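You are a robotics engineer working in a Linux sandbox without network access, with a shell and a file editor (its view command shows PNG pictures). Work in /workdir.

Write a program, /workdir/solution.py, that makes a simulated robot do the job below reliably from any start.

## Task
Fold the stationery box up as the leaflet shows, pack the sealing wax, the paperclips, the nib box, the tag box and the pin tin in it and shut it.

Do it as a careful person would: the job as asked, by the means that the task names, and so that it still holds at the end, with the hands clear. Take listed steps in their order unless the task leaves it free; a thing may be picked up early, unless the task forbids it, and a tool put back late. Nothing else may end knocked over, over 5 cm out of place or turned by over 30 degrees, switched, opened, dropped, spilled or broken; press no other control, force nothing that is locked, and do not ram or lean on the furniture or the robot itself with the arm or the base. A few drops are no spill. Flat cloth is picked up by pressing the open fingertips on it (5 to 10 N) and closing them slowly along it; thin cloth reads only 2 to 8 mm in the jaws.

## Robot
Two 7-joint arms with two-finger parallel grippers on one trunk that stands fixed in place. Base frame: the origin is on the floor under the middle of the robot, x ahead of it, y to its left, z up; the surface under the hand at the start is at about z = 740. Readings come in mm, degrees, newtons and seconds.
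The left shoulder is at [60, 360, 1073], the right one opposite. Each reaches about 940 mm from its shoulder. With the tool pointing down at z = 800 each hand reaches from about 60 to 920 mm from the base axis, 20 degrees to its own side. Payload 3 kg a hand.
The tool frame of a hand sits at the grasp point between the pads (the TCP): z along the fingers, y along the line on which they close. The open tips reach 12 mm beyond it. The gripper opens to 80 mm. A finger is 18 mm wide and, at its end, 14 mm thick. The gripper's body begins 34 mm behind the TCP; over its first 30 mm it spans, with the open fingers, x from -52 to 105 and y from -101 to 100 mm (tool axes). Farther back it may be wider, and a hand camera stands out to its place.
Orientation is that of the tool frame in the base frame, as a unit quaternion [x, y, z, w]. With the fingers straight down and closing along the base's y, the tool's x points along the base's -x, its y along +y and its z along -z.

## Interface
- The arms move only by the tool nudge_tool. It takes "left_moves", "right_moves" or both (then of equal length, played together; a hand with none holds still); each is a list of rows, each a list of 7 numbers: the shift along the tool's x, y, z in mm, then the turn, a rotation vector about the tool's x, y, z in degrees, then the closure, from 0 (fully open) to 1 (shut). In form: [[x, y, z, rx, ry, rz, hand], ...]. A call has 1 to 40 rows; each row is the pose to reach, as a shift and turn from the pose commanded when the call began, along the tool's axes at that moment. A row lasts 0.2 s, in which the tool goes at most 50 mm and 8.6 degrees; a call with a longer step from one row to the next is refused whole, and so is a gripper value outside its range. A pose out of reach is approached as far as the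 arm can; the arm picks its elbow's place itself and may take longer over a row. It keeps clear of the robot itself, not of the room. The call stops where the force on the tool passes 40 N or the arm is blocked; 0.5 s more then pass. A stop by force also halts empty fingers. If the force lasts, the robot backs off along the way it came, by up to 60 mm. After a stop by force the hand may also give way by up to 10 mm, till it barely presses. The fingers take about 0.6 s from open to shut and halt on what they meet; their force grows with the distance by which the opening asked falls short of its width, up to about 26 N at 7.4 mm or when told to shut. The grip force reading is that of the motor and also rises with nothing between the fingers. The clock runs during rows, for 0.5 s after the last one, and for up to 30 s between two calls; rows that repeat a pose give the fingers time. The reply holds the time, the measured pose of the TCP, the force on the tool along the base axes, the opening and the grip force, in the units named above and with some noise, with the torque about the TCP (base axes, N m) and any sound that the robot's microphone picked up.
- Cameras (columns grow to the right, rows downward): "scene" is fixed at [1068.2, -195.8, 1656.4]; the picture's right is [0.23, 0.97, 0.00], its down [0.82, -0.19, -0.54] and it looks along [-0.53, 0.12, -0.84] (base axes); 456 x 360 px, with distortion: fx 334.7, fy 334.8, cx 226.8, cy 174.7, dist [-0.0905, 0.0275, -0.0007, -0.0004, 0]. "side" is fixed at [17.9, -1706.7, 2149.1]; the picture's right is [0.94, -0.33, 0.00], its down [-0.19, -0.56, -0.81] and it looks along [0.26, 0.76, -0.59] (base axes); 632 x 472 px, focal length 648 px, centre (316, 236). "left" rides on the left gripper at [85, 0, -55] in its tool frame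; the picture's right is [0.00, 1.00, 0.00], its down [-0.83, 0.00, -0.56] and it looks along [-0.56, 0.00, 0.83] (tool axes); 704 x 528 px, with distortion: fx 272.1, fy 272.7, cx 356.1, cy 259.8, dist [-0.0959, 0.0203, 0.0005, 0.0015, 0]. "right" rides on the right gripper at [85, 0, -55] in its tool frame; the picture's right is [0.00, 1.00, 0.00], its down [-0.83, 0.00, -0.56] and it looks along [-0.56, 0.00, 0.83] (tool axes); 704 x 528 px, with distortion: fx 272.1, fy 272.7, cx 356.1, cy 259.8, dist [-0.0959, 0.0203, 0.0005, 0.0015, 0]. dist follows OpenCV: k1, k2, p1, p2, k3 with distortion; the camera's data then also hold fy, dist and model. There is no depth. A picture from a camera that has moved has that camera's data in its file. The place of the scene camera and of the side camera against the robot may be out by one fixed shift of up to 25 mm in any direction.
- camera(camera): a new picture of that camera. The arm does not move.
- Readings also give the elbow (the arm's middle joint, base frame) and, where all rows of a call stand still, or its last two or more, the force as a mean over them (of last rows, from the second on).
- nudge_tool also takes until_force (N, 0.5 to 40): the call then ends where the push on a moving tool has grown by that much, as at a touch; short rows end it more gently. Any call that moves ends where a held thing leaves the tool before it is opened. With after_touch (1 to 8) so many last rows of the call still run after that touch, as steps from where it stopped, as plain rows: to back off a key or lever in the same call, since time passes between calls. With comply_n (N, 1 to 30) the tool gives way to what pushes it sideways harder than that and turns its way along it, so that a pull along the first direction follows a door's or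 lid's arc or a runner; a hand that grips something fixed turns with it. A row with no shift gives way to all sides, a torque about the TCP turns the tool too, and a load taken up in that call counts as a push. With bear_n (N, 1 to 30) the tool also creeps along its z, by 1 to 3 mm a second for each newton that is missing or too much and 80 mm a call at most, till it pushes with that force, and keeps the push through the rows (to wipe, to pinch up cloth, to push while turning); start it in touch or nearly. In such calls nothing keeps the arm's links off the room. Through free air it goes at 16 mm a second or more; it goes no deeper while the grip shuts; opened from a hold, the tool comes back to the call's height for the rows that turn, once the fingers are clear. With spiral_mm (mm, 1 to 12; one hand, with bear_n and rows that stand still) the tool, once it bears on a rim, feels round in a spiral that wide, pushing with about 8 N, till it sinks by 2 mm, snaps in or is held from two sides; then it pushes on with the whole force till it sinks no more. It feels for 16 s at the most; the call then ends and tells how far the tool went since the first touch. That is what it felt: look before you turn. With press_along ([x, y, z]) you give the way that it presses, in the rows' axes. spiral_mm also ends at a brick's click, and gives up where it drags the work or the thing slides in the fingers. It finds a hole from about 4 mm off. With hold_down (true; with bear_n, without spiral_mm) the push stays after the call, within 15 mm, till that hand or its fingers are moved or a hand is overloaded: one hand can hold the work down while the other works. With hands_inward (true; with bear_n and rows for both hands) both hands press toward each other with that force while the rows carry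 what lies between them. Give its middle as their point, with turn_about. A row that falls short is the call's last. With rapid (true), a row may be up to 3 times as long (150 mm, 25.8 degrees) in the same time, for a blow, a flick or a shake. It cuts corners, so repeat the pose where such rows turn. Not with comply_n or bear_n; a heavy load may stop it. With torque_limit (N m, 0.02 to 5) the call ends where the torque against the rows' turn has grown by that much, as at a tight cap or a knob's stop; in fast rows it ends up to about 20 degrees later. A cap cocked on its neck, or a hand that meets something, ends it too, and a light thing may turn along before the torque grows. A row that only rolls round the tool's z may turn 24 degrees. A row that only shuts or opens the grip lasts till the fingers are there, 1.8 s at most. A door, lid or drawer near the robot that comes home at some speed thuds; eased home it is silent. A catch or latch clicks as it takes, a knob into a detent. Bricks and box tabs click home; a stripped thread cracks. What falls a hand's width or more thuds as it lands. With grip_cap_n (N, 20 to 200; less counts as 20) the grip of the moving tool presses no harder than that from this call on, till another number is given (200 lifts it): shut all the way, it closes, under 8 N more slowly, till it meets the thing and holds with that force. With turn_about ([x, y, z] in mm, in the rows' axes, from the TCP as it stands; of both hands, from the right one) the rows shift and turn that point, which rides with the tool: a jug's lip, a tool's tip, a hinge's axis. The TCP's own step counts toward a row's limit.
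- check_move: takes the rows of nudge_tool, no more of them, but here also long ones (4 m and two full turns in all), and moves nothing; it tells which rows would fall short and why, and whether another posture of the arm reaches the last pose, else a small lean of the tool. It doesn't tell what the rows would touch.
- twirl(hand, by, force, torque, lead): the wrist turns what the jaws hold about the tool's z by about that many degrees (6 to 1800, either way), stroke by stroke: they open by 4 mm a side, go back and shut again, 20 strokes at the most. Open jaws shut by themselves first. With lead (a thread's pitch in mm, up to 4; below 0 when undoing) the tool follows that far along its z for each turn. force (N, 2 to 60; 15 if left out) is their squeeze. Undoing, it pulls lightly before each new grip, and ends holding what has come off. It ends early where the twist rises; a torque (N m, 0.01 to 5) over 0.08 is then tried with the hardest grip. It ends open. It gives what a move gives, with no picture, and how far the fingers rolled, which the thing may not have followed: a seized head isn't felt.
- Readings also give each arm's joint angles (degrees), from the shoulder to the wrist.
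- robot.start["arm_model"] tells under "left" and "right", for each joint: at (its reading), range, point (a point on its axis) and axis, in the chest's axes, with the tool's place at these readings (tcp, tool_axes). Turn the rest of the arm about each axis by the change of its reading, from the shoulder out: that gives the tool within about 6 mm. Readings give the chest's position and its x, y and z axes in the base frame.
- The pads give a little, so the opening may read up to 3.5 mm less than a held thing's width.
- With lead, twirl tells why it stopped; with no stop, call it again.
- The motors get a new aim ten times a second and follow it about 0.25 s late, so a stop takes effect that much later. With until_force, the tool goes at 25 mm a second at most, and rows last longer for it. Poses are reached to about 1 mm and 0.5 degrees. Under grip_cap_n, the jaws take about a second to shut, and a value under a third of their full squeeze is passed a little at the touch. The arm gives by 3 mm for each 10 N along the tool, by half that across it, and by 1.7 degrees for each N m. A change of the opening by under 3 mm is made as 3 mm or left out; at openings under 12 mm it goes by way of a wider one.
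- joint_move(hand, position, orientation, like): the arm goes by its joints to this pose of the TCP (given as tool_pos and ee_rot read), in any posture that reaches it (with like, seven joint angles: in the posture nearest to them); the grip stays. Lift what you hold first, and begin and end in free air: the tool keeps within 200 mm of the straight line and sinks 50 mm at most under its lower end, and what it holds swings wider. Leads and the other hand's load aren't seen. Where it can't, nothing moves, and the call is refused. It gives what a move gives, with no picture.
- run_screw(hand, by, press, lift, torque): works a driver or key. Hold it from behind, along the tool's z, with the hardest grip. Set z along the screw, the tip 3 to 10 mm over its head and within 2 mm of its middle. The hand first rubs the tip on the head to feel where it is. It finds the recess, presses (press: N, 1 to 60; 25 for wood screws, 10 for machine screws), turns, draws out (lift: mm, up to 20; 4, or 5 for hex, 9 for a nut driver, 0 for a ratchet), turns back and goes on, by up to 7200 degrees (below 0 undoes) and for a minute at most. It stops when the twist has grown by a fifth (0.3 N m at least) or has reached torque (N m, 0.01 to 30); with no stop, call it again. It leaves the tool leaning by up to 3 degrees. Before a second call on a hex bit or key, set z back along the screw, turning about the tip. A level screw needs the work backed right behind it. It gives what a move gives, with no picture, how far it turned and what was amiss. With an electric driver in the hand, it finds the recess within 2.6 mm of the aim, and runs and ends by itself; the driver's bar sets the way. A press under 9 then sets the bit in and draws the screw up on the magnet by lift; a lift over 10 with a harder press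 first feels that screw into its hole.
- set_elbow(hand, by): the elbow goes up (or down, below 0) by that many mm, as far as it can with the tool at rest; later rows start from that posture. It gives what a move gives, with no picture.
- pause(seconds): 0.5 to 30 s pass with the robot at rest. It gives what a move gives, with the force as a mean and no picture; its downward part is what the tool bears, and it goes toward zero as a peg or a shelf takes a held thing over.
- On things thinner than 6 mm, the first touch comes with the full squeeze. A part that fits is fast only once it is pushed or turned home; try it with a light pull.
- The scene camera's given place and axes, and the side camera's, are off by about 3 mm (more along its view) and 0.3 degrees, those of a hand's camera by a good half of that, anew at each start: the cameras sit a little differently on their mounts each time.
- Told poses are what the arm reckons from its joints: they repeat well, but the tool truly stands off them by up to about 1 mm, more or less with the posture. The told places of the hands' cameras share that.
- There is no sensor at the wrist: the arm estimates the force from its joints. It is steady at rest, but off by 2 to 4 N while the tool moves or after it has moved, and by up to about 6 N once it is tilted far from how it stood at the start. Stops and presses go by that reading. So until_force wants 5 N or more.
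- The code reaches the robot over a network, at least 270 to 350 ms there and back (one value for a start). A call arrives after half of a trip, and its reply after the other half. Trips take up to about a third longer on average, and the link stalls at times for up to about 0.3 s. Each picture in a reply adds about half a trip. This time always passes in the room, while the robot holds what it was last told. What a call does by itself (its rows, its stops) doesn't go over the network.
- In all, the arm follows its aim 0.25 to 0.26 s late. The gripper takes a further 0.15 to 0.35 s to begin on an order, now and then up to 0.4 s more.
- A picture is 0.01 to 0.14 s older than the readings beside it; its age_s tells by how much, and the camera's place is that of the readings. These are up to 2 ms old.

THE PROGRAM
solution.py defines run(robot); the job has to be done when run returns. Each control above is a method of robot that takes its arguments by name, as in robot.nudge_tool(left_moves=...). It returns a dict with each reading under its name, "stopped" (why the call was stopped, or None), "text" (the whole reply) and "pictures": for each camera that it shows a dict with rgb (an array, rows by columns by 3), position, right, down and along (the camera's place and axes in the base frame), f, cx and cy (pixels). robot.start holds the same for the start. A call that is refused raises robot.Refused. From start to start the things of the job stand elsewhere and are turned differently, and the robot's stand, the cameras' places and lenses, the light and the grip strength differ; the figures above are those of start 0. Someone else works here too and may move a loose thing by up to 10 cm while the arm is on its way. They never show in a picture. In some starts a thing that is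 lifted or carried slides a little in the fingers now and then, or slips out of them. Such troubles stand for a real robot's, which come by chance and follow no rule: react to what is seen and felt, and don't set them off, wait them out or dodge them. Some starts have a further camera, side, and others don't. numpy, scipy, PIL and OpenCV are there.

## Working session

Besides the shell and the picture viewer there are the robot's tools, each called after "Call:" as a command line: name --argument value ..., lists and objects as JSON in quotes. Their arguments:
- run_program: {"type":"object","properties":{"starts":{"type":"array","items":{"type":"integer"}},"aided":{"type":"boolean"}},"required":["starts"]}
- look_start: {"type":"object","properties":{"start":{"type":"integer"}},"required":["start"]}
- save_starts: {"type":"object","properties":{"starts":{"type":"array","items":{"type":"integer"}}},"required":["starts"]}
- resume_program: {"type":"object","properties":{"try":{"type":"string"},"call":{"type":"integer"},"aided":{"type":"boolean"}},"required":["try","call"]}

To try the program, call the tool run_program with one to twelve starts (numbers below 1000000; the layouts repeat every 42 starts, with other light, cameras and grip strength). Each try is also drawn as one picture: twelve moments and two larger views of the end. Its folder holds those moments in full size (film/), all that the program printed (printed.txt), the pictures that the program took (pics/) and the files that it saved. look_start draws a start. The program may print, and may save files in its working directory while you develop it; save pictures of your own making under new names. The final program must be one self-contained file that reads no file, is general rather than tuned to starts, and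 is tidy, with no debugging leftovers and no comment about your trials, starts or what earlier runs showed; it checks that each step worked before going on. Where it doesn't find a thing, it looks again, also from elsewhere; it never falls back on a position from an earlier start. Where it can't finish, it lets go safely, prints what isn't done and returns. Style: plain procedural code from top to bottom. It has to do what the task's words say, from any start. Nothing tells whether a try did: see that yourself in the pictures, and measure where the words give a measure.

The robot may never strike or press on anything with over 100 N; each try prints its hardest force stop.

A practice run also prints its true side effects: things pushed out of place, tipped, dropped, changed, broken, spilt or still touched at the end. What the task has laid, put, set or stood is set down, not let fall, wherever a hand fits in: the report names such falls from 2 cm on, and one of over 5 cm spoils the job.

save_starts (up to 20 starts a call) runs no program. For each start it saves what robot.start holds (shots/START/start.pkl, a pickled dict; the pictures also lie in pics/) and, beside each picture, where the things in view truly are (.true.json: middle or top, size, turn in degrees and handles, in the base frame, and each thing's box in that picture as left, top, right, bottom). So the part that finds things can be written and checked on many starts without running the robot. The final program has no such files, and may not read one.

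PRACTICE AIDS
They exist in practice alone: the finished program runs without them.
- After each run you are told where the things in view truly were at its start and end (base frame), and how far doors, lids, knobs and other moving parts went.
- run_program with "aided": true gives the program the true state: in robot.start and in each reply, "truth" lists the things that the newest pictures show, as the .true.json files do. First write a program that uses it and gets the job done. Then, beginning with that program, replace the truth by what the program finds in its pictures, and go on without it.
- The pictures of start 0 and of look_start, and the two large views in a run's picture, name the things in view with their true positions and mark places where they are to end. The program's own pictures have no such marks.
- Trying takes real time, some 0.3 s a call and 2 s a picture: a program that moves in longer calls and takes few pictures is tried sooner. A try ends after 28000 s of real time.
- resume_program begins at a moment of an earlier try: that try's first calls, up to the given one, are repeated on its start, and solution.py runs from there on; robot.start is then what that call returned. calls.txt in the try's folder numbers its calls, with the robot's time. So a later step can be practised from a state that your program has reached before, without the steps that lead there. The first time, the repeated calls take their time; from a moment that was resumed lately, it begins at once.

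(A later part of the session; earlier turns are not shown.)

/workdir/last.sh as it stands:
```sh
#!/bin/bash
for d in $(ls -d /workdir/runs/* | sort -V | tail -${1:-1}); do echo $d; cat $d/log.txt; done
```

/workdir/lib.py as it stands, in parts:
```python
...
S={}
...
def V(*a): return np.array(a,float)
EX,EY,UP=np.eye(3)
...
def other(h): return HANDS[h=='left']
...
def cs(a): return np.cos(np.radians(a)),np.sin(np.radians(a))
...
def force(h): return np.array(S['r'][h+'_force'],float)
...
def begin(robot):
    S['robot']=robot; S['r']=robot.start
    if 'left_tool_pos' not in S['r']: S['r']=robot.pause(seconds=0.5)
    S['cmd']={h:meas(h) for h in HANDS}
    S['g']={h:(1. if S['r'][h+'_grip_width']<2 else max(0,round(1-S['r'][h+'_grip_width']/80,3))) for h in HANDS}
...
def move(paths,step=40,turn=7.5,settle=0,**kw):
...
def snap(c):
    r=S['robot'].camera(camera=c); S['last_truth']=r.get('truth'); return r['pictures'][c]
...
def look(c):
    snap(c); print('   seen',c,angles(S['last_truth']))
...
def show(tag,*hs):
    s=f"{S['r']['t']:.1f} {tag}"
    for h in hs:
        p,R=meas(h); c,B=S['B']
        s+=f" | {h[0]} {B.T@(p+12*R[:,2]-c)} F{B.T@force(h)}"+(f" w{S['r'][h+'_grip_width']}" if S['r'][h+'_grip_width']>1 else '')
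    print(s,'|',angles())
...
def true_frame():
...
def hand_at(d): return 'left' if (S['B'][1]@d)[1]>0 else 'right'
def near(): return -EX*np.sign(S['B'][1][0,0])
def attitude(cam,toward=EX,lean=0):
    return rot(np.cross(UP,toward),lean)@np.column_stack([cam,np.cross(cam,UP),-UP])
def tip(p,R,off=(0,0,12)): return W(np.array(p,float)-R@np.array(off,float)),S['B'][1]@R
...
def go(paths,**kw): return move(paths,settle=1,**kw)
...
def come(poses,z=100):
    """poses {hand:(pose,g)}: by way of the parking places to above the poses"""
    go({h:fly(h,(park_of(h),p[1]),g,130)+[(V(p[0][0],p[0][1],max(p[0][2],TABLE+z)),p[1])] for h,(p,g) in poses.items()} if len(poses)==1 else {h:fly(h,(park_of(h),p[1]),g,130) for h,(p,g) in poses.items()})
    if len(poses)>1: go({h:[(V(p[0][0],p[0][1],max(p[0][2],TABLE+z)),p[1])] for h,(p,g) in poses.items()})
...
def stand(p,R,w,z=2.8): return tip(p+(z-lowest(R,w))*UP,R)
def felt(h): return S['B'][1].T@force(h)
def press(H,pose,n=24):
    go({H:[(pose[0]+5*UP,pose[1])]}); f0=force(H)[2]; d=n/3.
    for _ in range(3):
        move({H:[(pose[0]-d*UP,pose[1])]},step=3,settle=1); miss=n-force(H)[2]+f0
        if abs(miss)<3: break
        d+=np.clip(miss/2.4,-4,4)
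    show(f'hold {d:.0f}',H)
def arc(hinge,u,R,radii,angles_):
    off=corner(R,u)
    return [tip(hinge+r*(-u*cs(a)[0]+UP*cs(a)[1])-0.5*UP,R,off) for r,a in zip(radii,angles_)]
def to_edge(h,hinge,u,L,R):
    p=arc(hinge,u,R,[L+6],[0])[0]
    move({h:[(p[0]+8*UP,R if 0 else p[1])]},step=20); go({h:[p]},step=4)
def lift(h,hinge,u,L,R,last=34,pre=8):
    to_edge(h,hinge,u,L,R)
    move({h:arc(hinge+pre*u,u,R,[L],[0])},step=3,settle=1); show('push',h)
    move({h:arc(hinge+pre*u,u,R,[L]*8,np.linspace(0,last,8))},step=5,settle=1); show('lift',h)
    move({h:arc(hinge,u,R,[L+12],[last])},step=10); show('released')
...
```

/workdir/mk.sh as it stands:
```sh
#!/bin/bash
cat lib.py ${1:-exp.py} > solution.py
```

View /workdir/runs/043_start0/film.png

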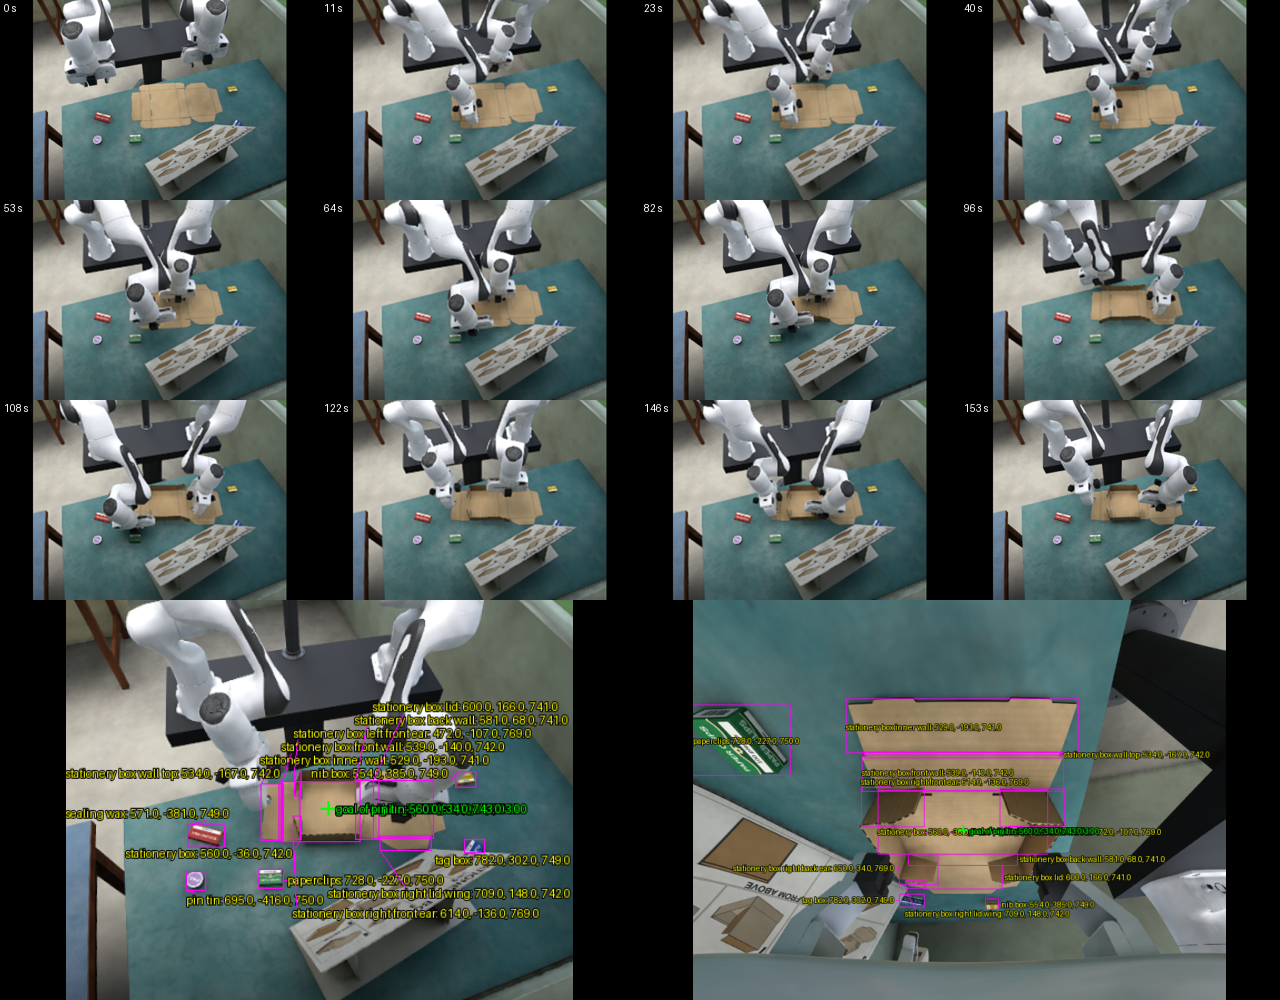

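```bash
cd /workdir && cat >> lib.py <<'E'
def d2(a): return V(0,-cs(a)[0],cs(a)[1])
def on_inner(fw,bend,r):
    """point of the inner wall's outer face"""
    return V(0,-81.5,1.4)+48.2*d2(fw)+6.7*d2(fw+min(90,.65*bend))+r*d2(fw+bend)+1.4*d2(fw+bend-90)
E
cat > exp.py <<'E'
def main(robot):
    begin(robot); snap('scene'); S['r']=robot.pause(seconds=.5); true_frame()
    h=hand_at(-EY); H=other(h); u=EY
    ph=stand(V(0,50,0),attitude(EY,EY,12),80)
    R=attitude(-EY,near(),12)
    come({H:(ph,0),h:(tip(V(0,-200,20),R),1)}); press(H,ph,20)
    snap(h); true_frame()
    lift(h,V(0,-133,0),u,49.5,R,50,7); snap(h); true_frame()
    hinge=V(0,-81.5,0)
    to_edge(h,hinge+2*UP,u,101,R)
    move({h:arc(hinge,u,R,[104,96,96,96,96],[1.5,1.5,5,12,20])},step=3); show('20',h)
    for fw,b,r,lean in((15,40,44,22),(35,38,43,22),(60,35,43,22),(80,32,43,22),(88,45,43,22),(88,70,44,22),(88,90,45,20),(88,110,27,15),(88,130,27,10),(88,150,27,10)):
        R2=attitude(-EY,-EY,lean)
        move({h:[tip(on_inner(fw,b,r),R2,V(-9 if r>35 else 9,0,12))]},step=5); show(f'{fw} {b}',h)
    S['r']=robot.pause(seconds=4); show('dwell',h)
    move({h:[tip(on_inner(88,b,30),R2,V(9,0,12)) for b in(130,100,60)]+[tip(V(0,-70,110),R2)]},step=10); show('released',h)
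    look(h); look(H); look('scene')
E
./mk.sh
```

```text
(no output)
```

Call:
resume_program --try "043_start0" --call 62 --aided true

```text
start 0: the program ran to its end; ended at 202 s after 27 calls; force stops 1, the hardest at 40 N; side effects: vr box is still touched; vr box inner is still touched; vr box left back ear is still touched; picture: runs/044_start0/film.png
truly, at the start (base frame, mm): stationery box middle [556.0, -35.0, 741.0], turned -8.0 degrees; sealing wax middle [571.0, -381.0, 749.0], turned -118.0 degrees; stationery box inside top [556.0, -33.0, 743.0], turned -8.0 degrees; paperclips middle [728.0, -227.0, 750.0], turned -100.0 degrees; nib box middle [554.0, 385.0, 749.0], turned 87.0 degrees; tag box middle [782.0, 302.0, 749.0], turned -51.0 degrees; pin tin middle [695.0, -416.0, 750.0], turned -120.0 degrees; stationery box lid middle [586.0, 169.0, 741.0], turned to 0.0 degrees (shut 90.0, open 0.0); stationery box back wall middle [571.0, 70.0, 741.0], turned to -0.0 degrees (shut 90.0, open 0.0); stationery box left lid wing middle [477.0, 188.0, 741.0], turned to 0.0 degrees (shut 90.0, open 0.0); stationery box left back ear middle [452.0, 87.0, 741.0], turned to 0.0 degrees (shut 90.0, open 0.0); stationery box inner wall middle [532.0, -193.0, 741.0], turned to 0.0 degrees (shut 90.0, open 0.0); stationery box lid flap middle [599.0, 264.0, 741.0], turned to 0.0 degrees (shut 90.0, open 0.0); stationery box wall top middle [536.0, -166.0, 741.0], turned to -0.0 degrees (shut 90.0, open 0.0); stationery box right lid wing middle [695.0, 156.0, 741.0], turned to 0.0 degrees (shut 90.0, open 0.0); stationery box right back ear middle [690.0, 52.0, 741.0], turned to 0.0 degrees (shut 90.0, open 0.0)
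truly, at the end (base frame, mm): stationery box middle [563.0, -42.0, 741.0], turned -11.0 degrees; sealing wax middle [571.0, -381.0, 749.0], turned -118.0 degrees; stationery box inside top [563.0, -40.0, 743.0], turned -11.0 degrees; paperclips middle [728.0, -227.0, 750.0], turned -100.0 degrees; nib box middle [554.0, 385.0, 749.0], turned 87.0 degrees; tag box middle [782.0, 302.0, 749.0], turned -51.0 degrees; pin tin middle [695.0, -416.0, 750.0], turned -120.0 degrees; stationery box inner wall middle [551.0, -101.0, 784.0], turned to 95.4 degrees (shut 90.0, open 0.0); stationery box wall top middle [547.0, -122.0, 793.0], turned to 25.8 degrees (shut 90.0, open 0.0); stationery box front wall middle [547.0, -123.0, 766.0], turned to 87.7 degrees (shut 90.0, open 0.0); stationery box back wall middle [583.0, 62.0, 742.0], turned to 0.0 degrees (shut 90.0, open 0.0); stationery box right back ear middle [652.0, 29.0, 768.0], turned to 72.6 degrees (shut 90.0, open 0.0); stationery box left back ear middle [507.0, 58.0, 768.0], turned to 69.4 degrees (shut 90.0, open 0.0); stationery box right front ear middle [617.0, -132.0, 769.0], turned to 89.2 degrees (shut 90.0, open 0.0); stationery box left front ear middle [479.0, -106.0, 769.0], turned to 89.2 degrees (shut 90.0, open 0.0); stationery box right side middle [660.0, -61.0, 766.0], turned to 83.2 degrees (shut 90.0, open 0.0)
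truly, parts that move: stationery box lid turns from 90 (shut) to 0 (open) degrees: 0 at the start, 0 to 0.1 on the way, 0 at the end; stationery box back wall turns from 90 (shut) to 0 (open) degrees: -0 at the start, -0.1 to -0 on the way, 0 at the end; stationery box left lid wing turns from 90 (shut) to 0 (open) degrees: 0 at the start, 0 to 0 on the way, 0 at the end; stationery box left back ear turns from 90 (shut) to 0 (open) degrees: 0 at the start, -40.4 to 138.6 on the way, 69.4 at the end; stationery box inner wall turns from 90 (shut) to 0 (open) degrees: 0 at the start, 0 to 95.4 on the way, 95.4 at the end; stationery box lid flap turns from 90 (shut) to 0 (open) degrees: 0 at the start, 0 to 0 on the way, 0 at the end; stationery box wall top turns from 90 (shut) to 0 (open) degrees: -0 at the start, -0.1 to 32.1 on the way, 25.8 at the end; stationery box right lid wing turns from 90 (shut) to 0 (open) degrees: 0 at the start, 0 to 0 on the way, 0 at the end
```

```bash
cd /workdir && ./last.sh
```

```text
/workdir/runs/044_start0
163.9 hold 8 | l [0.3 49.7 4.3] F[-6.0 3.0 20.3] w79.7 | @560,-36,-11 lbe=73 lfe=74 ls=82 rbe=73 rs=82
169.9 push | r [13.7 -188.6 3.2] F[0.6 -10.9 3.7] | @563,-34,-11 lbe=73 ls=82 rbe=73 rfe=72 rs=82
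174.1 lift | r [13.8 -170.9 40.7] F[0.1 -9.5 5.3] | @563,-34,-11 iw=15 lbe=73 ls=82 rbe=73 rfe=72 rs=82 wt=32
175.4 released | @563,-34,-11 iw=1 lbe=73 ls=82 rbe=73 rfe=72 rs=82 wt=12
182.9 20 | r [13.4 -181.0 34.2] F[-0.3 -2.0 1.1] | @563,-34,-11 fw=10 iw=7 lbe=73 ls=82 rbe=73 rfe=72 rs=82 wt=21
184.7 15 40 | r [-0.4 -168.0 50.2] F[3.1 -1.3 -2.0] | @562,-35,-11 fw=16 iw=11 lbe=73 ls=82 rbe=73 rfe=72 rs=82 wt=28
187.0 35 38 | r [0.1 -147.4 71.7] F[3.2 -3.1 -2.5] | @563,-35,-11 fw=34 iw=11 lbe=73 lfe=74 rbe=73 rfe=72 rs=81 wt=28
189.5 60 35 | r [-0.1 -112.5 89.4] F[3.1 -1.2 -1.8] | @563,-35,-11 fw=60 iw=10 lbe=73 lfe=81 ls=78 rbe=73 rfe=81 wt=26
191.9 80 32 | r [-0.0 -82.6 92.2] F[2.9 -1.6 0.9] | @563,-35,-11 fw=80 iw=9 lbe=73 lfe=87 ls=78 rbe=73 rfe=87 wt=25
193.8 88 45 | r [0.2 -61.1 84.7] F[1.3 -3.8 -0.1] | @563,-35,-11 fw=92 iw=10 lbe=73 lfe=97 ls=79 rbe=73 rfe=96 wt=28
195.8 88 70 | r [0.4 -49.1 70.2] F[2.8 -6.1 3.4] | @563,-35,-11 fw=92 iw=36 lbe=73 lfe=98 rbe=73 rfe=97 rs=78 wt=29
197.6 88 90 | r [0.6 -45.6 59.9] F[-1.6 -12.7 16.0] | @563,-35,-11 fw=92 iw=65 lbe=73 lfe=97 rbe=73 rfe=97 rs=79 wt=24
198.9 88 110 | r [0.9 -44.9 57.1] F[-3.7 -12.1 22.9] | @563,-35,-11 fw=92 iw=69 lbe=73 lfe=97 rbe=73 rfe=97 rs=80 wt=26
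200.4 88 130 | r [0.9 -46.4 50.9] F[-3.5 -9.8 31.6] | @563,-35,-11 fw=91 iw=88 lbe=73 lfe=94 rbe=73 rfe=94 rs=81 wt=19
   ! 201.9 ['stopped in row 2 (left hand): the force on the tool passed its limit at 40 N (the readings are from after the stop)']
     left elbow [319.9, 276.1, 1252.0] q [11.9, 42.9, 20.0, 112.4, -5.2, 23.5, -70.1]
     right elbow [290.8, -312.0, 1299.1] q [4.0, 32.4, 22.2, 126.4, -10.6, 17.5, -47.3]
201.9 ABORT | l [1.0 48.0 4.7] F[-0.3 1.1 4.0] w79.4 | r [2.5 -46.1 40.7] F[1.9 -0.2 1.5] | @563,-42,-11 fw=88 iw=95 lbe=70 lfe=89 rbe=73 rfe=89 rs=83 wt=26
```

```bash
cd /workdir && tail -12 runs/044_start0/calls.txt
```

```text
78 178.8 s nudge_tool
79 182.9 s nudge_tool
80 184.7 s nudge_tool
81 187.0 s nudge_tool
82 189.5 s nudge_tool
83 191.9 s nudge_tool
84 193.8 s nudge_tool
85 195.8 s nudge_tool
86 197.6 s nudge_tool
87 198.9 s nudge_tool
88 200.4 s nudge_tool
89 201.9 s nudge_tool
```

```bash
cd /workdir && python3 -c "
from PIL import Image
im=Image.open('runs/044_start0/film.png'); im.crop((0,600,1280,1000)).save('pics/a.png')"
```

```text
(no output)
```

View /workdir/pics/a.png

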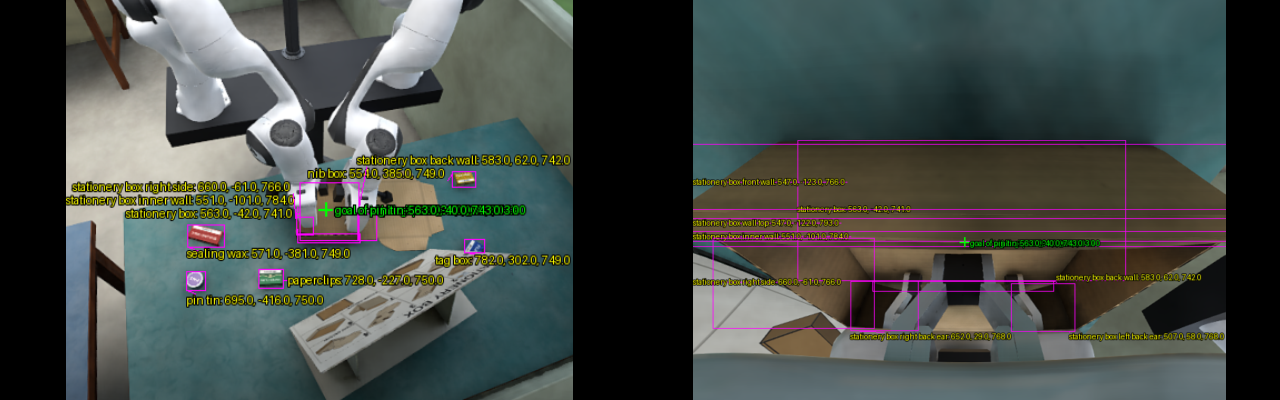

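```bash
cd /workdir && cat > exp.py <<'E'
def on_inner(fw,bend,r):
    return V(0,-81.5,1.4)+48.2*d2(fw)+6.7*d2(fw+.4*bend)+r*d2(fw+bend)+1.4*d2(fw+bend-90)
def main(robot):
    begin(robot); true_frame()
    h=hand_at(-EY); H=other(h); u=EY
    for fw,b,r,lean in((80,45,43,22),(80,70,44,22),(80,90,45,20),(80,100,45,15),(82,110,27,10),(82,120,27,10),(84,135,27,5),(84,150,27,0),(84,165,27,0)):
        R2=attitude(-EY,-EY,lean)
        move({h:[tip(on_inner(fw,b,r),R2,V(-9 if r>35 else 9,0,12))]},step=4); show(f'{fw} {b}',h,H)
    S['r']=robot.pause(seconds=4); show('dwell',h)
    move({h:[tip(on_inner(80,b,30),R2,V(9,0,12)) for b in(130,100,60)]+[tip(V(0,-70,110),R2)]},step=10); show('released',h)
    look(h); look(H); look('scene')
E
./mk.sh
```

```text
(no output)
```

Call:
resume_program --try "044_start0" --call 83 --aided true

```text
start 0: the program ran to its end; ended at 215 s after 14 calls; force stops 0; side effects: vr box is still touched; picture: runs/045_start0/film.png
truly, at the start (base frame, mm): stationery box middle [556.0, -35.0, 741.0], turned -8.0 degrees; sealing wax middle [571.0, -381.0, 749.0], turned -118.0 degrees; stationery box inside top [556.0, -33.0, 743.0], turned -8.0 degrees; paperclips middle [728.0, -227.0, 750.0], turned -100.0 degrees; nib box middle [554.0, 385.0, 749.0], turned 87.0 degrees; tag box middle [782.0, 302.0, 749.0], turned -51.0 degrees; pin tin middle [695.0, -416.0, 750.0], turned -120.0 degrees; stationery box lid middle [586.0, 169.0, 741.0], turned to 0.0 degrees (shut 90.0, open 0.0); stationery box back wall middle [571.0, 70.0, 741.0], turned to -0.0 degrees (shut 90.0, open 0.0); stationery box left lid wing middle [477.0, 188.0, 741.0], turned to 0.0 degrees (shut 90.0, open 0.0); stationery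 box left back ear middle [452.0, 87.0, 741.0], turned to 0.0 degrees (shut 90.0, open 0.0); stationery box inner wall middle [532.0, -193.0, 741.0], turned to 0.0 degrees (shut 90.0, open 0.0); stationery box lid flap middle [599.0, 264.0, 741.0], turned to 0.0 degrees (shut 90.0, open 0.0); stationery box wall top middle [536.0, -166.0, 741.0], turned to -0.0 degrees (shut 90.0, open 0.0); stationery box right lid wing middle [695.0, 156.0, 741.0], turned to 0.0 degrees (shut 90.0, open 0.0); stationery box right back ear middle [690.0, 52.0, 741.0], turned to 0.0 degrees (shut 90.0, open 0.0)
truly, at the end (base frame, mm): stationery box middle [562.0, -38.0, 741.0], turned -11.0 degrees; sealing wax middle [571.0, -381.0, 749.0], turned -118.0 degrees; stationery box inside top [562.0, -37.0, 743.0], turned -11.0 degrees; paperclips middle [728.0, -227.0, 750.0], turned -100.0 degrees; nib box middle [554.0, 385.0, 749.0], turned 87.0 degrees; tag box middle [782.0, 302.0, 749.0], turned -51.0 degrees; pin tin middle [695.0, -416.0, 750.0], turned -120.0 degrees; stationery box back wall middle [583.0, 65.0, 742.0], turned to 0.1 degrees (shut 90.0, open 0.0); stationery box inner wall middle [543.0, -133.0, 802.0], turned to 65.1 degrees (shut 90.0, open 0.0); stationery box right back ear middle [650.0, 32.0, 767.0], turned to 72.8 degrees (shut 90.0, open 0.0); stationery box left back ear middle [508.0, 60.0, 767.0], turned to 72.8 degrees (shut 90.0, open 0.0); stationery box wall top middle [540.0, -149.0, 782.0], turned to 18.5 degrees (shut 90.0, open 0.0); stationery box front wall middle [543.0, -133.0, 760.0], turned to 51.7 degrees (shut 90.0, open 0.0); stationery box right side middle [658.0, -57.0, 766.0], turned to 86.3 degrees (shut 90.0, open 0.0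); stationery box left side middle [466.0, -19.0, 766.0], turned to 86.3 degrees (shut 90.0, open 0.0); stationery box left front ear middle [479.0, -104.0, 767.0], turned to 84.4 degrees (shut 90.0, open 0.0)
truly, parts that move: stationery box lid turns from 90 (shut) to 0 (open) degrees: 0 at the start, 0 to 0 on the way, 0 at the end; stationery box back wall turns from 90 (shut) to 0 (open) degrees: -0 at the start, -0 to 0.3 on the way, 0.1 at the end; stationery box left lid wing turns from 90 (shut) to 0 (open) degrees: 0 at the start, 0 to 0 on the way, 0 at the end; stationery box left back ear turns from 90 (shut) to 0 (open) degrees: 0 at the start, 0 to 72.9 on the way, 72.8 at the end; stationery box inner wall turns from 90 (shut) to 0 (open) degrees: 0 at the start, 0 to 115.4 on the way, 65.1 at the end; stationery box lid flap turns from 90 (shut) to 0 (open) degrees: 0 at the start, 0 to 0 on the way, 0 at the end; stationery box wall top turns from 90 (shut) to 0 (open) degrees: -0 at the start, -0.1 to 36.7 on the way, 18.5 at the end; stationery box right lid wing turns from 90 (shut) to 0 (open) degrees: 0 at the start, 0 to 0 on the way, 0 at the end
```

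```bash
cd /workdir && ./last.sh
```

```text
/workdir/runs/045_start0
193.4 80 45 | r [-0.5 -74.2 88.6] F[2.4 -1.9 0.0] | l [0.0 49.0 4.4] F[-1.6 2.8 15.9] w79.4 | @563,-35,-11 fw=86 iw=8 lbe=73 lfe=88 ls=78 rbe=73 rfe=88 wt=24
195.4 80 70 | r [0.5 -59.3 76.8] F[0.5 -2.4 3.7] | l [0.1 49.0 4.4] F[-1.4 2.7 16.1] w79.4 | @563,-35,-11 fw=92 iw=14 lbe=73 lfe=98 rbe=73 rfe=98 rs=78 wt=32
197.1 80 90 | r [0.6 -51.7 65.2] F[-0.0 -2.9 9.3] | l [0.1 49.0 4.5] F[-0.9 2.6 15.3] w79.4 | @563,-35,-11 fw=92 iw=39 lbe=73 lfe=98 rbe=73 rfe=98 rs=79 wt=32
198.6 80 100 | r [0.8 -51.0 59.4] F[-2.1 -3.5 13.6] | l [0.1 49.0 4.5] F[-0.2 2.3 15.3] w79.4 | @563,-35,-11 fw=92 iw=59 lbe=73 lfe=97 rbe=73 rfe=97 rs=80 wt=29
199.7 82 110 | r [0.6 -50.5 58.0] F[-3.4 -8.1 13.1] | l [0.1 48.9 4.5] F[-0.4 2.7 14.9] w79.4 | @563,-35,-11 fw=92 iw=60 lbe=73 lfe=98 rbe=73 rfe=98 rs=80 wt=30
201.0 82 120 | r [0.6 -50.3 56.9] F[-5.7 -8.4 21.3] | l [0.1 49.0 4.5] F[-0.1 2.8 15.1] w79.4 | @563,-35,-11 fw=92 iw=62 lbe=73 lfe=98 rbe=73 rfe=98 rs=80 wt=31
202.5 84 135 | r [0.9 -50.9 53.7] F[-8.6 -9.0 33.4] | l [0.1 49.0 4.5] F[0.5 2.6 14.6] w79.4 | @563,-35,-11 fw=91 iw=74 lbe=73 lfe=96 rbe=73 rfe=96 rs=81 wt=28
203.8 84 150 | r [1.7 -51.2 44.4] F[-3.2 -0.3 24.2] | l [0.2 49.1 4.5] F[-0.2 2.3 15.5] w79.4 | @563,-35,-11 fw=91 iw=94 lbe=73 lfe=92 rbe=73 rfe=92 rs=83 wt=31
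205.1 84 165 | r [1.7 -54.6 40.8] F[2.0 11.0 13.5] | l [0.3 48.8 4.7] F[-1.2 1.7 22.1] w79.4 | @563,-36,-11 fw=88 iw=103 lbe=73 lfe=89 rbe=73 rfe=89 rs=84 wt=34
210.0 dwell | r [-0.3 -57.4 29.9] F[2.3 4.8 2.8] | @562,-38,-11 fw=89 iw=115 lbe=73 lfe=90 rbe=73 rfe=90 rs=86 wt=37
213.1 released | r [-0.3 -70.5 110.0] F[1.3 -1.1 -0.2] | @562,-38,-11 fw=52 iw=65 lbe=73 lfe=84 ls=86 rbe=73 rs=86 wt=18
   seen right @562,-38,-11 fw=52 iw=65 lbe=73 lfe=84 ls=86 rbe=73 rs=86 wt=18
   seen left @562,-38,-11 fw=52 iw=65 lbe=73 lfe=84 ls=86 rbe=73 rs=86 wt=18
   seen scene @562,-38,-11 fw=52 iw=65 lbe=73 lfe=84 ls=86 rbe=73 rs=86 wt=18
```

```bash
cd /workdir
tail -5 runs/045_start0/calls.txt; cat > exp.py <<'E'
def on_inner(fw,bend,r):
    return V(0,-81.5,1.4)+48.2*d2(fw)+6.7*d2(fw+.3*bend)+r*d2(fw+bend)+1.4*d2(fw+bend-90)
def main(robot):
    begin(robot); snap('scene'); S['r']=robot.pause(seconds=.5); true_frame()
    h=hand_at(-EY); H=other(h); u=EY
    R=attitude(near()); s=np.sign(R[1,1])
    ph=stand(EY*155,attitude(EY,EY,15),72)
    def lead(fw,b,r,w): return (*tip(on_inner(fw,b,r),R,V(0,s*(w/2+14*(b<=92)),12)),1-w/80)
    come({H:(ph,0.1),h:(tip(V(0,-100,110),R),.25)}); press(H,ph,16)
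    snap(h); true_frame()
    move({h:[lead(52,60,43,60)]},step=15)
    for a in((55,85,43,60),(70,88,43,60),(88,92,44,60),(88,110,33,55),(88,130,35,45),(88,150,38,32),(88,165,40,22)):
        move({h:[lead(*a)]},step=5); show(f'{a}',h,H)
    go({H:[(ph[0]+10*UP,ph[1])]})
    move({h:[(*tip(V(0,-78,12),R),1)]},step=3,settle=4); show('closed',h)
    for z in(9,7,5,3):
        move({h:[tip(V(0,-78,z),R)]},step=2,settle=1); show(f'z {z}',h)
    move({h:[(*tip(V(0,-78,7),R),.6)]},settle=3); show('open',h)
    move({h:[tip(V(0,-78,120),R)]},step=20); show('up',h)
    look(h); look(H); look('scene')
E
./mk.sh
```

```text
93 210.0 s pause
94 213.1 s nudge_tool
95 213.6 s camera
96 214.2 s camera
97 214.8 s camera
```

Call:
resume_program --try "045_start0" --call 94 --aided true

```text
start 0: the program ran to its end; ended at 223 s after 5 calls; force stops 1, the hardest at 44 N; side effects: none; picture: runs/046_start0/film.png
truly, at the start (base frame, mm): stationery box middle [556.0, -35.0, 741.0], turned -8.0 degrees; sealing wax middle [571.0, -381.0, 749.0], turned -118.0 degrees; stationery box inside top [556.0, -33.0, 743.0], turned -8.0 degrees; paperclips middle [728.0, -227.0, 750.0], turned -100.0 degrees; nib box middle [554.0, 385.0, 749.0], turned 87.0 degrees; tag box middle [782.0, 302.0, 749.0], turned -51.0 degrees; pin tin middle [695.0, -416.0, 750.0], turned -120.0 degrees; stationery box lid middle [586.0, 169.0, 741.0], turned to 0.0 degrees (shut 90.0, open 0.0); stationery box back wall middle [571.0, 70.0, 741.0], turned to -0.0 degrees (shut 90.0, open 0.0); stationery box left lid wing middle [477.0, 188.0, 741.0], turned to 0.0 degrees (shut 90.0, open 0.0); stationery box left back ear middle [452.0, 87.0, 741.0], turned to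 0.0 degrees (shut 90.0, open 0.0); stationery box inner wall middle [532.0, -193.0, 741.0], turned to 0.0 degrees (shut 90.0, open 0.0); stationery box lid flap middle [599.0, 264.0, 741.0], turned to 0.0 degrees (shut 90.0, open 0.0); stationery box wall top middle [536.0, -166.0, 741.0], turned to -0.0 degrees (shut 90.0, open 0.0); stationery box right lid wing middle [695.0, 156.0, 741.0], turned to 0.0 degrees (shut 90.0, open 0.0); stationery box right back ear middle [690.0, 52.0, 741.0], turned to 0.0 degrees (shut 90.0, open 0.0)
truly, at the end (base frame, mm): stationery box middle [561.0, -38.0, 742.0], turned -11.0 degrees; sealing wax middle [571.0, -381.0, 749.0], turned -118.0 degrees; stationery box inside top [562.0, -36.0, 743.0], turned -11.0 degrees; paperclips middle [728.0, -227.0, 750.0], turned -100.0 degrees; nib box middle [554.0, 385.0, 749.0], turned 87.0 degrees; tag box middle [782.0, 302.0, 749.0], turned -51.0 degrees; pin tin middle [695.0, -416.0, 750.0], turned -120.0 degrees; stationery box lid middle [602.0, 165.0, 741.0], turned to 0.1 degrees (shut 90.0, open 0.0); stationery box back wall middle [582.0, 66.0, 742.0], turned to -0.1 degrees (shut 90.0, open 0.0); stationery box inner wall middle [543.0, -133.0, 802.0], turned to 65.1 degrees (shut 90.0, open 0.0); stationery box wall top middle [540.0, -148.0, 782.0], turned to 18.5 degrees (shut 90.0, open 0.0); stationery box front wall middle [543.0, -133.0, 760.0], turned to 51.4 degrees (shut 90.0, open 0.0); stationery box left back ear middle [507.0, 61.0, 767.0], turned to 72.8 degrees (shut 90.0, open 0.0); stationery box right back ear middle [649.0, 33.0, 767.0], turned to 72.8 degrees (shut 90.0, open 0.0); stationery box right front ear middle [613.0, -131.0, 767.0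], turned to 84.4 degrees (shut 90.0, open 0.0); stationery box left front ear middle [478.0, -104.0, 767.0], turned to 84.4 degrees (shut 90.0, open 0.0)
truly, parts that move: stationery box lid turns from 90 (shut) to 0 (open) degrees: 0 at the start, -0.1 to 0.1 on the way, 0.1 at the end; stationery box back wall turns from 90 (shut) to 0 (open) degrees: -0 at the start, -0.1 to 0.3 on the way, -0.1 at the end; stationery box left lid wing turns from 90 (shut) to 0 (open) degrees: 0 at the start, 0 to 0 on the way, 0 at the end; stationery box left back ear turns from 90 (shut) to 0 (open) degrees: 0 at the start, 0 to 72.8 on the way, 72.8 at the end; stationery box inner wall turns from 90 (shut) to 0 (open) degrees: 0 at the start, 0 to 115.4 on the way, 65.1 at the end; stationery box lid flap turns from 90 (shut) to 0 (open) degrees: 0 at the start, 0 to 0 on the way, 0 at the end; stationery box wall top turns from 90 (shut) to 0 (open) degrees: -0 at the start, -0 to 36.7 on the way, 18.5 at the end; stationery box right lid wing turns from 90 (shut) to 0 (open) degrees: 0 at the start, 0 to 0 on the way, 0 at the end
```

```bash
cd /workdir && ./last.sh
```

```text
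/workdir/runs/046_start0
   ! 222.3 ['stopped in row 3 (left hand): the force on the tool passed its limit at 44 N (the readings are from after the stop)']
     left elbow [320.9, 332.9, 1267.1] q [-1.0, 39.8, 22.5, 119.3, 1.8, 21.8, -86.5]
     right elbow [219.9, -299.0, 1351.3] q [17.4, 17.1, 7.3, 131.2, -4.2, 32.0, 38.9]
222.3 ABORT | l [-2.6 156.1 5.3] F[0.4 -0.7 1.9] w72.3 | r [-0.2 -100.0 109.7] F[2.9 -0.6 0.5] w60.2 | @561,-38,-11 fw=51 iw=65 lbe=73 lfe=84 rbe=73 rfe=84 wt=18
```

```bash
cd /workdir && python3 - <<'E'
s=open('lib.py').read()
a=s.index("def press("); b=s.index("def arc(")
s=s[:a]+'''def press(H,pose,n=24):
    for _ in range(3):
        try:
            move({H:[(pose[0]+4*UP,pose[1])]},settle=2); f0=force(H)[2]; d=n/3.
            for _ in range(3):
                move({H:[(pose[0]-d*UP,pose[1])]},step=1.5,settle=1); miss=n-force(H)[2]+f0
                if abs(miss)<3: break
                d+=np.clip(miss/2.4,-4,4)
            show(f'hold {d:.0f}',H); return
        except Abort: pass
    raise Abort
'''+s[b:]
open('lib.py','w').write(s)
E
./mk.sh
```

```text
(no output)
```

Call:
resume_program --try "045_start0" --call 94 --aided true

```text
start 0: the program ran to its end; ended at 253 s after 24 calls; force stops 2, the hardest at 83 N; side effects: vr box front is still touched; vr box inner is still touched; vr box lid is still touched; vr box roll is still touched; picture: runs/047_start0/film.png
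truly, at the start (base frame, mm): stationery box middle [556.0, -35.0, 741.0], turned -8.0 degrees; sealing wax middle [571.0, -381.0, 749.0], turned -118.0 degrees; stationery box inside top [556.0, -33.0, 743.0], turned -8.0 degrees; paperclips middle [728.0, -227.0, 750.0], turned -100.0 degrees; nib box middle [554.0, 385.0, 749.0], turned 87.0 degrees; tag box middle [782.0, 302.0, 749.0], turned -51.0 degrees; pin tin middle [695.0, -416.0, 750.0], turned -120.0 degrees; stationery box lid middle [586.0, 169.0, 741.0], turned to 0.0 degrees (shut 90.0, open 0.0); stationery box back wall middle [571.0, 70.0, 741.0], turned to -0.0 degrees (shut 90.0, open 0.0); stationery box left lid wing middle [477.0, 188.0, 741.0], turned to 0.0 degrees (shut 90.0, open 0.0); stationery box left back ear middle [452.0, 87.0, 741.0], turned to 0.0 degrees (shut 90.0, open 0.0); stationery box inner wall middle [532.0, -193.0, 741.0], turned to 0.0 degrees (shut 90.0, open 0.0); stationery box lid flap middle [599.0, 264.0, 741.0], turned to 0.0 degrees (shut 90.0, open 0.0); stationery box wall top middle [536.0, -166.0, 741.0], turned to -0.0 degrees (shut 90.0, open 0.0); stationery box right lid wing middle [695.0, 156.0, 741.0], turned to 0.0 degrees (shut 90.0, open 0.0); stationery box right back ear middle [690.0, 52.0, 741.0], turned to 0.0 degrees (shut 90.0, open 0.0)
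truly, at the end (base frame, mm): stationery box middle [560.0, -47.0, 744.0], turned -11.0 degrees; sealing wax middle [571.0, -381.0, 749.0], turned -118.0 degrees; stationery box inside top [561.0, -46.0, 745.0], turned -11.0 degrees; paperclips middle [728.0, -227.0, 750.0], turned -100.0 degrees; nib box middle [554.0, 385.0, 749.0], turned 87.0 degrees; tag box middle [782.0, 302.0, 749.0], turned -51.0 degrees; pin tin middle [695.0, -416.0, 750.0], turned -120.0 degrees; stationery box inner wall middle [547.0, -114.0, 775.0], turned to 108.1 degrees (shut 90.0, open 0.0); stationery box front wall middle [544.0, -129.0, 766.0], turned to 87.2 degrees (shut 90.0, open 0.0); stationery box wall top middle [544.0, -129.0, 792.0], turned to 42.0 degrees (shut 90.0, open 0.0); stationery box lid middle [601.0, 155.0, 746.0], turned to -0.4 degrees (shut 90.0, open 0.0); stationery box back wall middle [581.0, 56.0, 746.0], turned to -1.5 degrees (shut 90.0, open 0.0); stationery box left front ear middle [479.0, -112.0, 766.0], turned to 89.4 degrees (shut 90.0, open 0.0); stationery box right front ear middle [611.0, -138.0, 766.0], turned to 89.4 degrees (shut 90.0, open 0.0); stationery box left back ear middle [508.0, 50.0, 770.0], turned to 72.6 degrees (shut 90.0, open 0.0); stationery box right back ear middle [647.0, 23.0, 770.0], turned to 72.6 degrees (shut 90.0, open 0.0)
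truly, parts that move: stationery box lid turns from 90 (shut) to 0 (open) degrees: 0 at the start, -0.4 to 0.4 on the way, -0.4 at the end; stationery box back wall turns from 90 (shut) to 0 (open) degrees: -0 at the start, -1.5 to 0.1 on the way, -1.5 at the end; stationery box left lid wing turns from 90 (shut) to 0 (open) degrees: 0 at the start, 0 to 0 on the way, 0 at the end; stationery box left back ear turns from 90 (shut) to 0 (open) degrees: 0 at the start, 0 to 72.8 on the way, 72.6 at the end; stationery box inner wall turns from 90 (shut) to 0 (open) degrees: 0 at the start, 0 to 129.2 on the way, 108.1 at the end; stationery box lid flap turns from 90 (shut) to 0 (open) degrees: 0 at the start, 0 to 0 on the way, 0 at the end; stationery box wall top turns from 90 (shut) to 0 (open) degrees: -0 at the start, -0 to 59.3 on the way, 42 at the end; stationery box right lid wing turns from 90 (shut) to 0 (open) degrees: 0 at the start, 0 to 0 on the way, 0 at the end
```

```bash
cd /workdir && ./last.sh
```

```text
/workdir/runs/047_start0
   ! 222.3 ['stopped in row 4 (left hand): the force on the tool passed its limit at 83 N (the readings are from after the stop)']
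     left elbow [322.0, 333.1, 1266.0] q [-0.9, 39.9, 22.5, 119.1, 1.7, 21.9, -86.4]
     right elbow [219.9, -299.0, 1351.3] q [17.3, 17.0, 7.3, 131.2, -4.2, 31.9, 38.9]
222.3 ABORT | l [-1.7 155.4 5.3] F[0.3 0.2 1.1] w72.3 | r [-0.1 -100.4 109.8] F[2.4 -0.9 0.3] w60.2 | @562,-38,-11 fw=52 iw=65 lbe=73 lfe=84 rbe=73 rfe=84 wt=18
227.7 hold 7 | l [-0.3 155.7 4.7] F[-5.9 0.5 17.2] w72.3 | @562,-38,-11 fw=52 iw=65 lbe=73 lfe=84 rbe=73 rfe=84 wt=18
231.8 (55, 85, 43, 60) | r [-0.7 -122.1 76.5] F[2.6 -0.4 -0.8] w60.2 | l [-0.7 155.5 4.7] F[-5.7 0.2 17.3] w72.3 | @562,-38,-11 fw=54 iw=69 lbe=73 lfe=85 rbe=73 rfe=85 wt=18
233.8 (70, 88, 43, 60) | r [-0.7 -101.6 71.2] F[2.2 -0.3 1.7] w60.2 | l [-0.7 155.5 4.7] F[-5.6 0.5 17.0] w72.3 | @562,-38,-11 fw=64 iw=73 lbe=73 lfe=86 rbe=73 rfe=86 wt=20
235.8 (88, 92, 44, 60) | r [-0.9 -80.8 57.2] F[2.6 -0.3 1.2] w60.2 | l [-0.7 155.5 4.7] F[-5.7 0.2 17.3] w72.3 | @562,-38,-11 fw=79 iw=79 lbe=73 lfe=88 rbe=73 rfe=88 wt=22
237.4 (88, 110, 33, 55) | r [-1.0 -75.6 47.3] F[2.3 0.4 1.8] w55.0 | l [-0.6 155.4 4.7] F[-5.5 0.1 17.2] w72.3 | @562,-38,-11 fw=78 iw=90 lbe=73 lfe=88 rbe=73 rfe=88 wt=25
238.9 (88, 130, 35, 45) | r [-0.3 -72.9 36.5] F[1.1 1.5 3.7] w45.4 | l [-0.6 155.4 4.7] F[-5.2 0.2 16.9] w72.3 | @562,-38,-11 fw=81 iw=102 lbe=73 lfe=89 rbe=73 rfe=89 wt=26
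240.5 (88, 150, 38, 32) | r [-0.8 -72.5 24.9] F[1.7 1.8 2.8] w32.6 | l [-0.3 155.0 4.7] F[-4.6 -0.4 16.7] w72.3 | @562,-38,-11 fw=87 iw=116 lbe=73 lfe=89 rbe=73 rfe=89 wt=30
241.9 (88, 165, 40, 22) | r [-0.6 -74.8 18.1] F[0.1 2.4 2.2] w22.1 | l [-0.0 155.0 5.1] F[-4.6 -0.6 16.6] w72.3 | @562,-39,-11 bw=-0 fw=90 iw=129 lbe=73 lfe=90 rbe=73 rfe=90 wt=32
245.2 closed | r [0.1 -79.0 13.8] F[0.1 -2.1 4.8] w13.4 | @561,-41,-11 fw=91 iw=127 lbe=73 lfe=90 rbe=73 rfe=90 wt=44
247.2 z 9 | r [0.5 -79.4 12.2] F[0.7 -3.7 8.8] w9.0 | @562,-39,-11 fw=91 iw=122 lbe=73 lfe=90 rbe=73 rfe=90 wt=57
248.6 z 7 | r [0.5 -79.3 12.0] F[-0.5 -4.2 12.4] w9.0 | @562,-39,-11 fw=91 iw=121 lbe=73 lfe=90 rbe=73 rfe=90 wt=58
249.8 z 5 | r [0.6 -79.3 12.0] F[-2.1 -5.5 17.1] w9.0 | @562,-39,-11 fw=91 iw=120 lbe=73 lfe=90 rbe=73 rfe=90 wt=59
251.1 z 3 | r [0.7 -79.3 11.9] F[-3.7 -7.0 22.0] w9.0 | @562,-39,-11 fw=90 iw=120 lbe=73 lfe=90 rbe=73 rfe=90 wt=59
   ! 252.5 ['stopped in row 3 (right hand): the force on the tool passed its limit at 40 N (the readings are from after the stop)']
     left elbow [318.0, 333.9, 1270.9] q [-1.3, 38.9, 22.9, 119.2, 1.8, 22.9, -86.2]
     right elbow [280.0, -266.1, 1295.1] q [21.6, 32.5, 4.4, 126.1, -7.3, 21.5, 43.3]
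252.5 ABORT | l [-0.6 155.0 14.3] F[0.5 1.0 0.2] w72.3 | r [-0.6 -79.0 9.5] F[2.5 -1.2 0.3] w31.0 | @560,-48,-11,tilt2 bw=-2 fw=87 iw=108 lbe=73 lfe=89 rbe=73 rfe=89 wt=42
```

```bash
cd /workdir
tail -9 runs/047_start0/calls.txt; cat > exp.py <<'E'
def main(robot):
    begin(robot); true_frame()
    h=hand_at(-EY); H=other(h); u=EY
    R=attitude(near()); s=np.sign(R[1,1])
    move({h:[(*tip(V(0,-78.5,14),R),1)]},settle=1); show('up',h)
    move({h:[(*tip(V(0,-78.5,14),R),1-14/80)]},settle=3); show('open',h)
    for z in(10,7,5,3):
        move({h:[tip(V(0,-78.5,z),R)]},step=2,settle=1); show(f'z {z}',h)
    move({h:[(*tip(V(0,-78.5,3),R),1)]},settle=4); show('closed',h)
    move({h:[tip(V(0,-78.5,0),R)]},step=2,settle=1); show('z 0',h)
    move({h:[tip(V(0,-78.5,8),R)]},step=2,settle=1); show('z 8',h)
    move({h:[(*tip(V(0,-78.5,8),R),.8)]},settle=3); show('open',h)
    move({h:[tip(V(0,-78.5,20),R)]},step=5); show('up',h)
    move({h:[(*tip(V(0,-78.5,20),R),.5)]},settle=3); show('open',h)
    move({h:[tip(V(0,-78,120),R)]},step=10); show('up',h)
    look(h); look(H); look('scene')
E
./mk.sh
```

```text
110 240.5 s nudge_tool
111 241.9 s nudge_tool
112 243.1 s nudge_tool
113 245.2 s nudge_tool
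114 247.2 s nudge_tool
115 248.6 s nudge_tool
116 249.8 s nudge_tool
117 251.1 s nudge_tool
118 252.5 s nudge_tool
```

Call:
resume_program --try "047_start0" --call 114 --aided true

```text
start 0: the program ran to its end; ended at 274 s after 16 calls; force stops 1, the hardest at 83 N; side effects: vr box front is still touched; vr box inner is still touched; vr box lid is still touched; picture: runs/048_start0/film.png
truly, at the start (base frame, mm): stationery box middle [556.0, -35.0, 741.0], turned -8.0 degrees; sealing wax middle [571.0, -381.0, 749.0], turned -118.0 degrees; stationery box inside top [556.0, -33.0, 743.0], turned -8.0 degrees; paperclips middle [728.0, -227.0, 750.0], turned -100.0 degrees; nib box middle [554.0, 385.0, 749.0], turned 87.0 degrees; tag box middle [782.0, 302.0, 749.0], turned -51.0 degrees; pin tin middle [695.0, -416.0, 750.0], turned -120.0 degrees; stationery box lid middle [586.0, 169.0, 741.0], turned to 0.0 degrees (shut 90.0, open 0.0); stationery box back wall middle [571.0, 70.0, 741.0], turned to -0.0 degrees (shut 90.0, open 0.0); stationery box left lid wing middle [477.0, 188.0, 741.0], turned to 0.0 degrees (shut 90.0, open 0.0); stationery box left back ear middle [452.0, 87.0, 741.0], turned to 0.0 degrees (shut 90.0, open 0.0); stationery box inner wall middle [532.0, -193.0, 741.0], turned to 0.0 degrees (shut 90.0, open 0.0); stationery box lid flap middle [599.0, 264.0, 741.0], turned to 0.0 degrees (shut 90.0, open 0.0); stationery box wall top middle [536.0, -166.0, 741.0], turned to -0.0 degrees (shut 90.0, open 0.0); stationery box right lid wing middle [695.0, 156.0, 741.0], turned to 0.0 degrees (shut 90.0, open 0.0); stationery box right back ear middle [690.0, 52.0, 741.0], turned to 0.0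 degrees (shut 90.0, open 0.0)
truly, at the end (base frame, mm): stationery box middle [557.0, -61.0, 811.0], turned -11.0 degrees; sealing wax middle [571.0, -381.0, 749.0], turned -118.0 degrees; stationery box inside top [557.0, -59.0, 811.0], turned -11.0 degrees; paperclips middle [728.0, -227.0, 750.0], turned -100.0 degrees; nib box middle [554.0, 385.0, 749.0], turned 87.0 degrees; tag box middle [782.0, 302.0, 749.0], turned -51.0 degrees; pin tin middle [695.0, -416.0, 750.0], turned -120.0 degrees; stationery box inner wall middle [547.0, -109.0, 880.0], turned to 92.9 degrees (shut 90.0, open 0.0); stationery box front wall middle [542.0, -133.0, 865.0], turned to 72.9 degrees (shut 90.0, open 0.0); stationery box lid middle [596.0, 132.0, 753.0], turned to 11.9 degrees (shut 90.0, open 0.0); stationery box wall top middle [543.0, -129.0, 891.0], turned to 30.3 degrees (shut 90.0, open 0.0); stationery box right front ear middle [610.0, -137.0, 862.0], turned to 88.5 degrees (shut 90.0, open 0.0); stationery box back wall middle [577.0, 36.0, 772.0], turned to 1.4 degrees (shut 90.0, open 0.0); stationery box right lid wing middle [705.0, 113.0, 752.0], turned to 0.1 degrees (shut 90.0, open 0.0); stationery box left lid wing middle [489.0, 157.0, 752.0], turned to 0.2 degrees (shut 90.0, open 0.0); stationery box lid flap middle [615.0, 225.0, 741.0], turned to 8.4 degrees (shut 90.0, open 0.0)
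truly, parts that move: stationery box lid turns from 90 (shut) to 0 (open) degrees: 0 at the start, -0.1 to 11.9 on the way, 11.9 at the end; stationery box back wall turns from 90 (shut) to 0 (open) degrees: -0 at the start, -0.5 to 1.4 on the way, 1.4 at the end; stationery box left lid wing turns from 90 (shut) to 0 (open) degrees: 0 at the start, 0 to 0.2 on the way, 0.2 at the end; stationery box left back ear turns from 90 (shut) to 0 (open) degrees: 0 at the start, 0 to 72.8 on the way, 72.5 at the end; stationery box inner wall turns from 90 (shut) to 0 (open) degrees: 0 at the start, 0 to 129.2 on the way, 92.9 at the end; stationery box lid flap turns from 90 (shut) to 0 (open) degrees: 0 at the start, 0 to 8.5 on the way, 8.4 at the end; stationery box wall top turns from 90 (shut) to 0 (open) degrees: -0 at the start, -0 to 60.6 on the way, 30.3 at the end; stationery box right lid wing turns from 90 (shut) to 0 (open) degrees: 0 at the start, 0 to 0.1 on the way, 0.1 at the end
```

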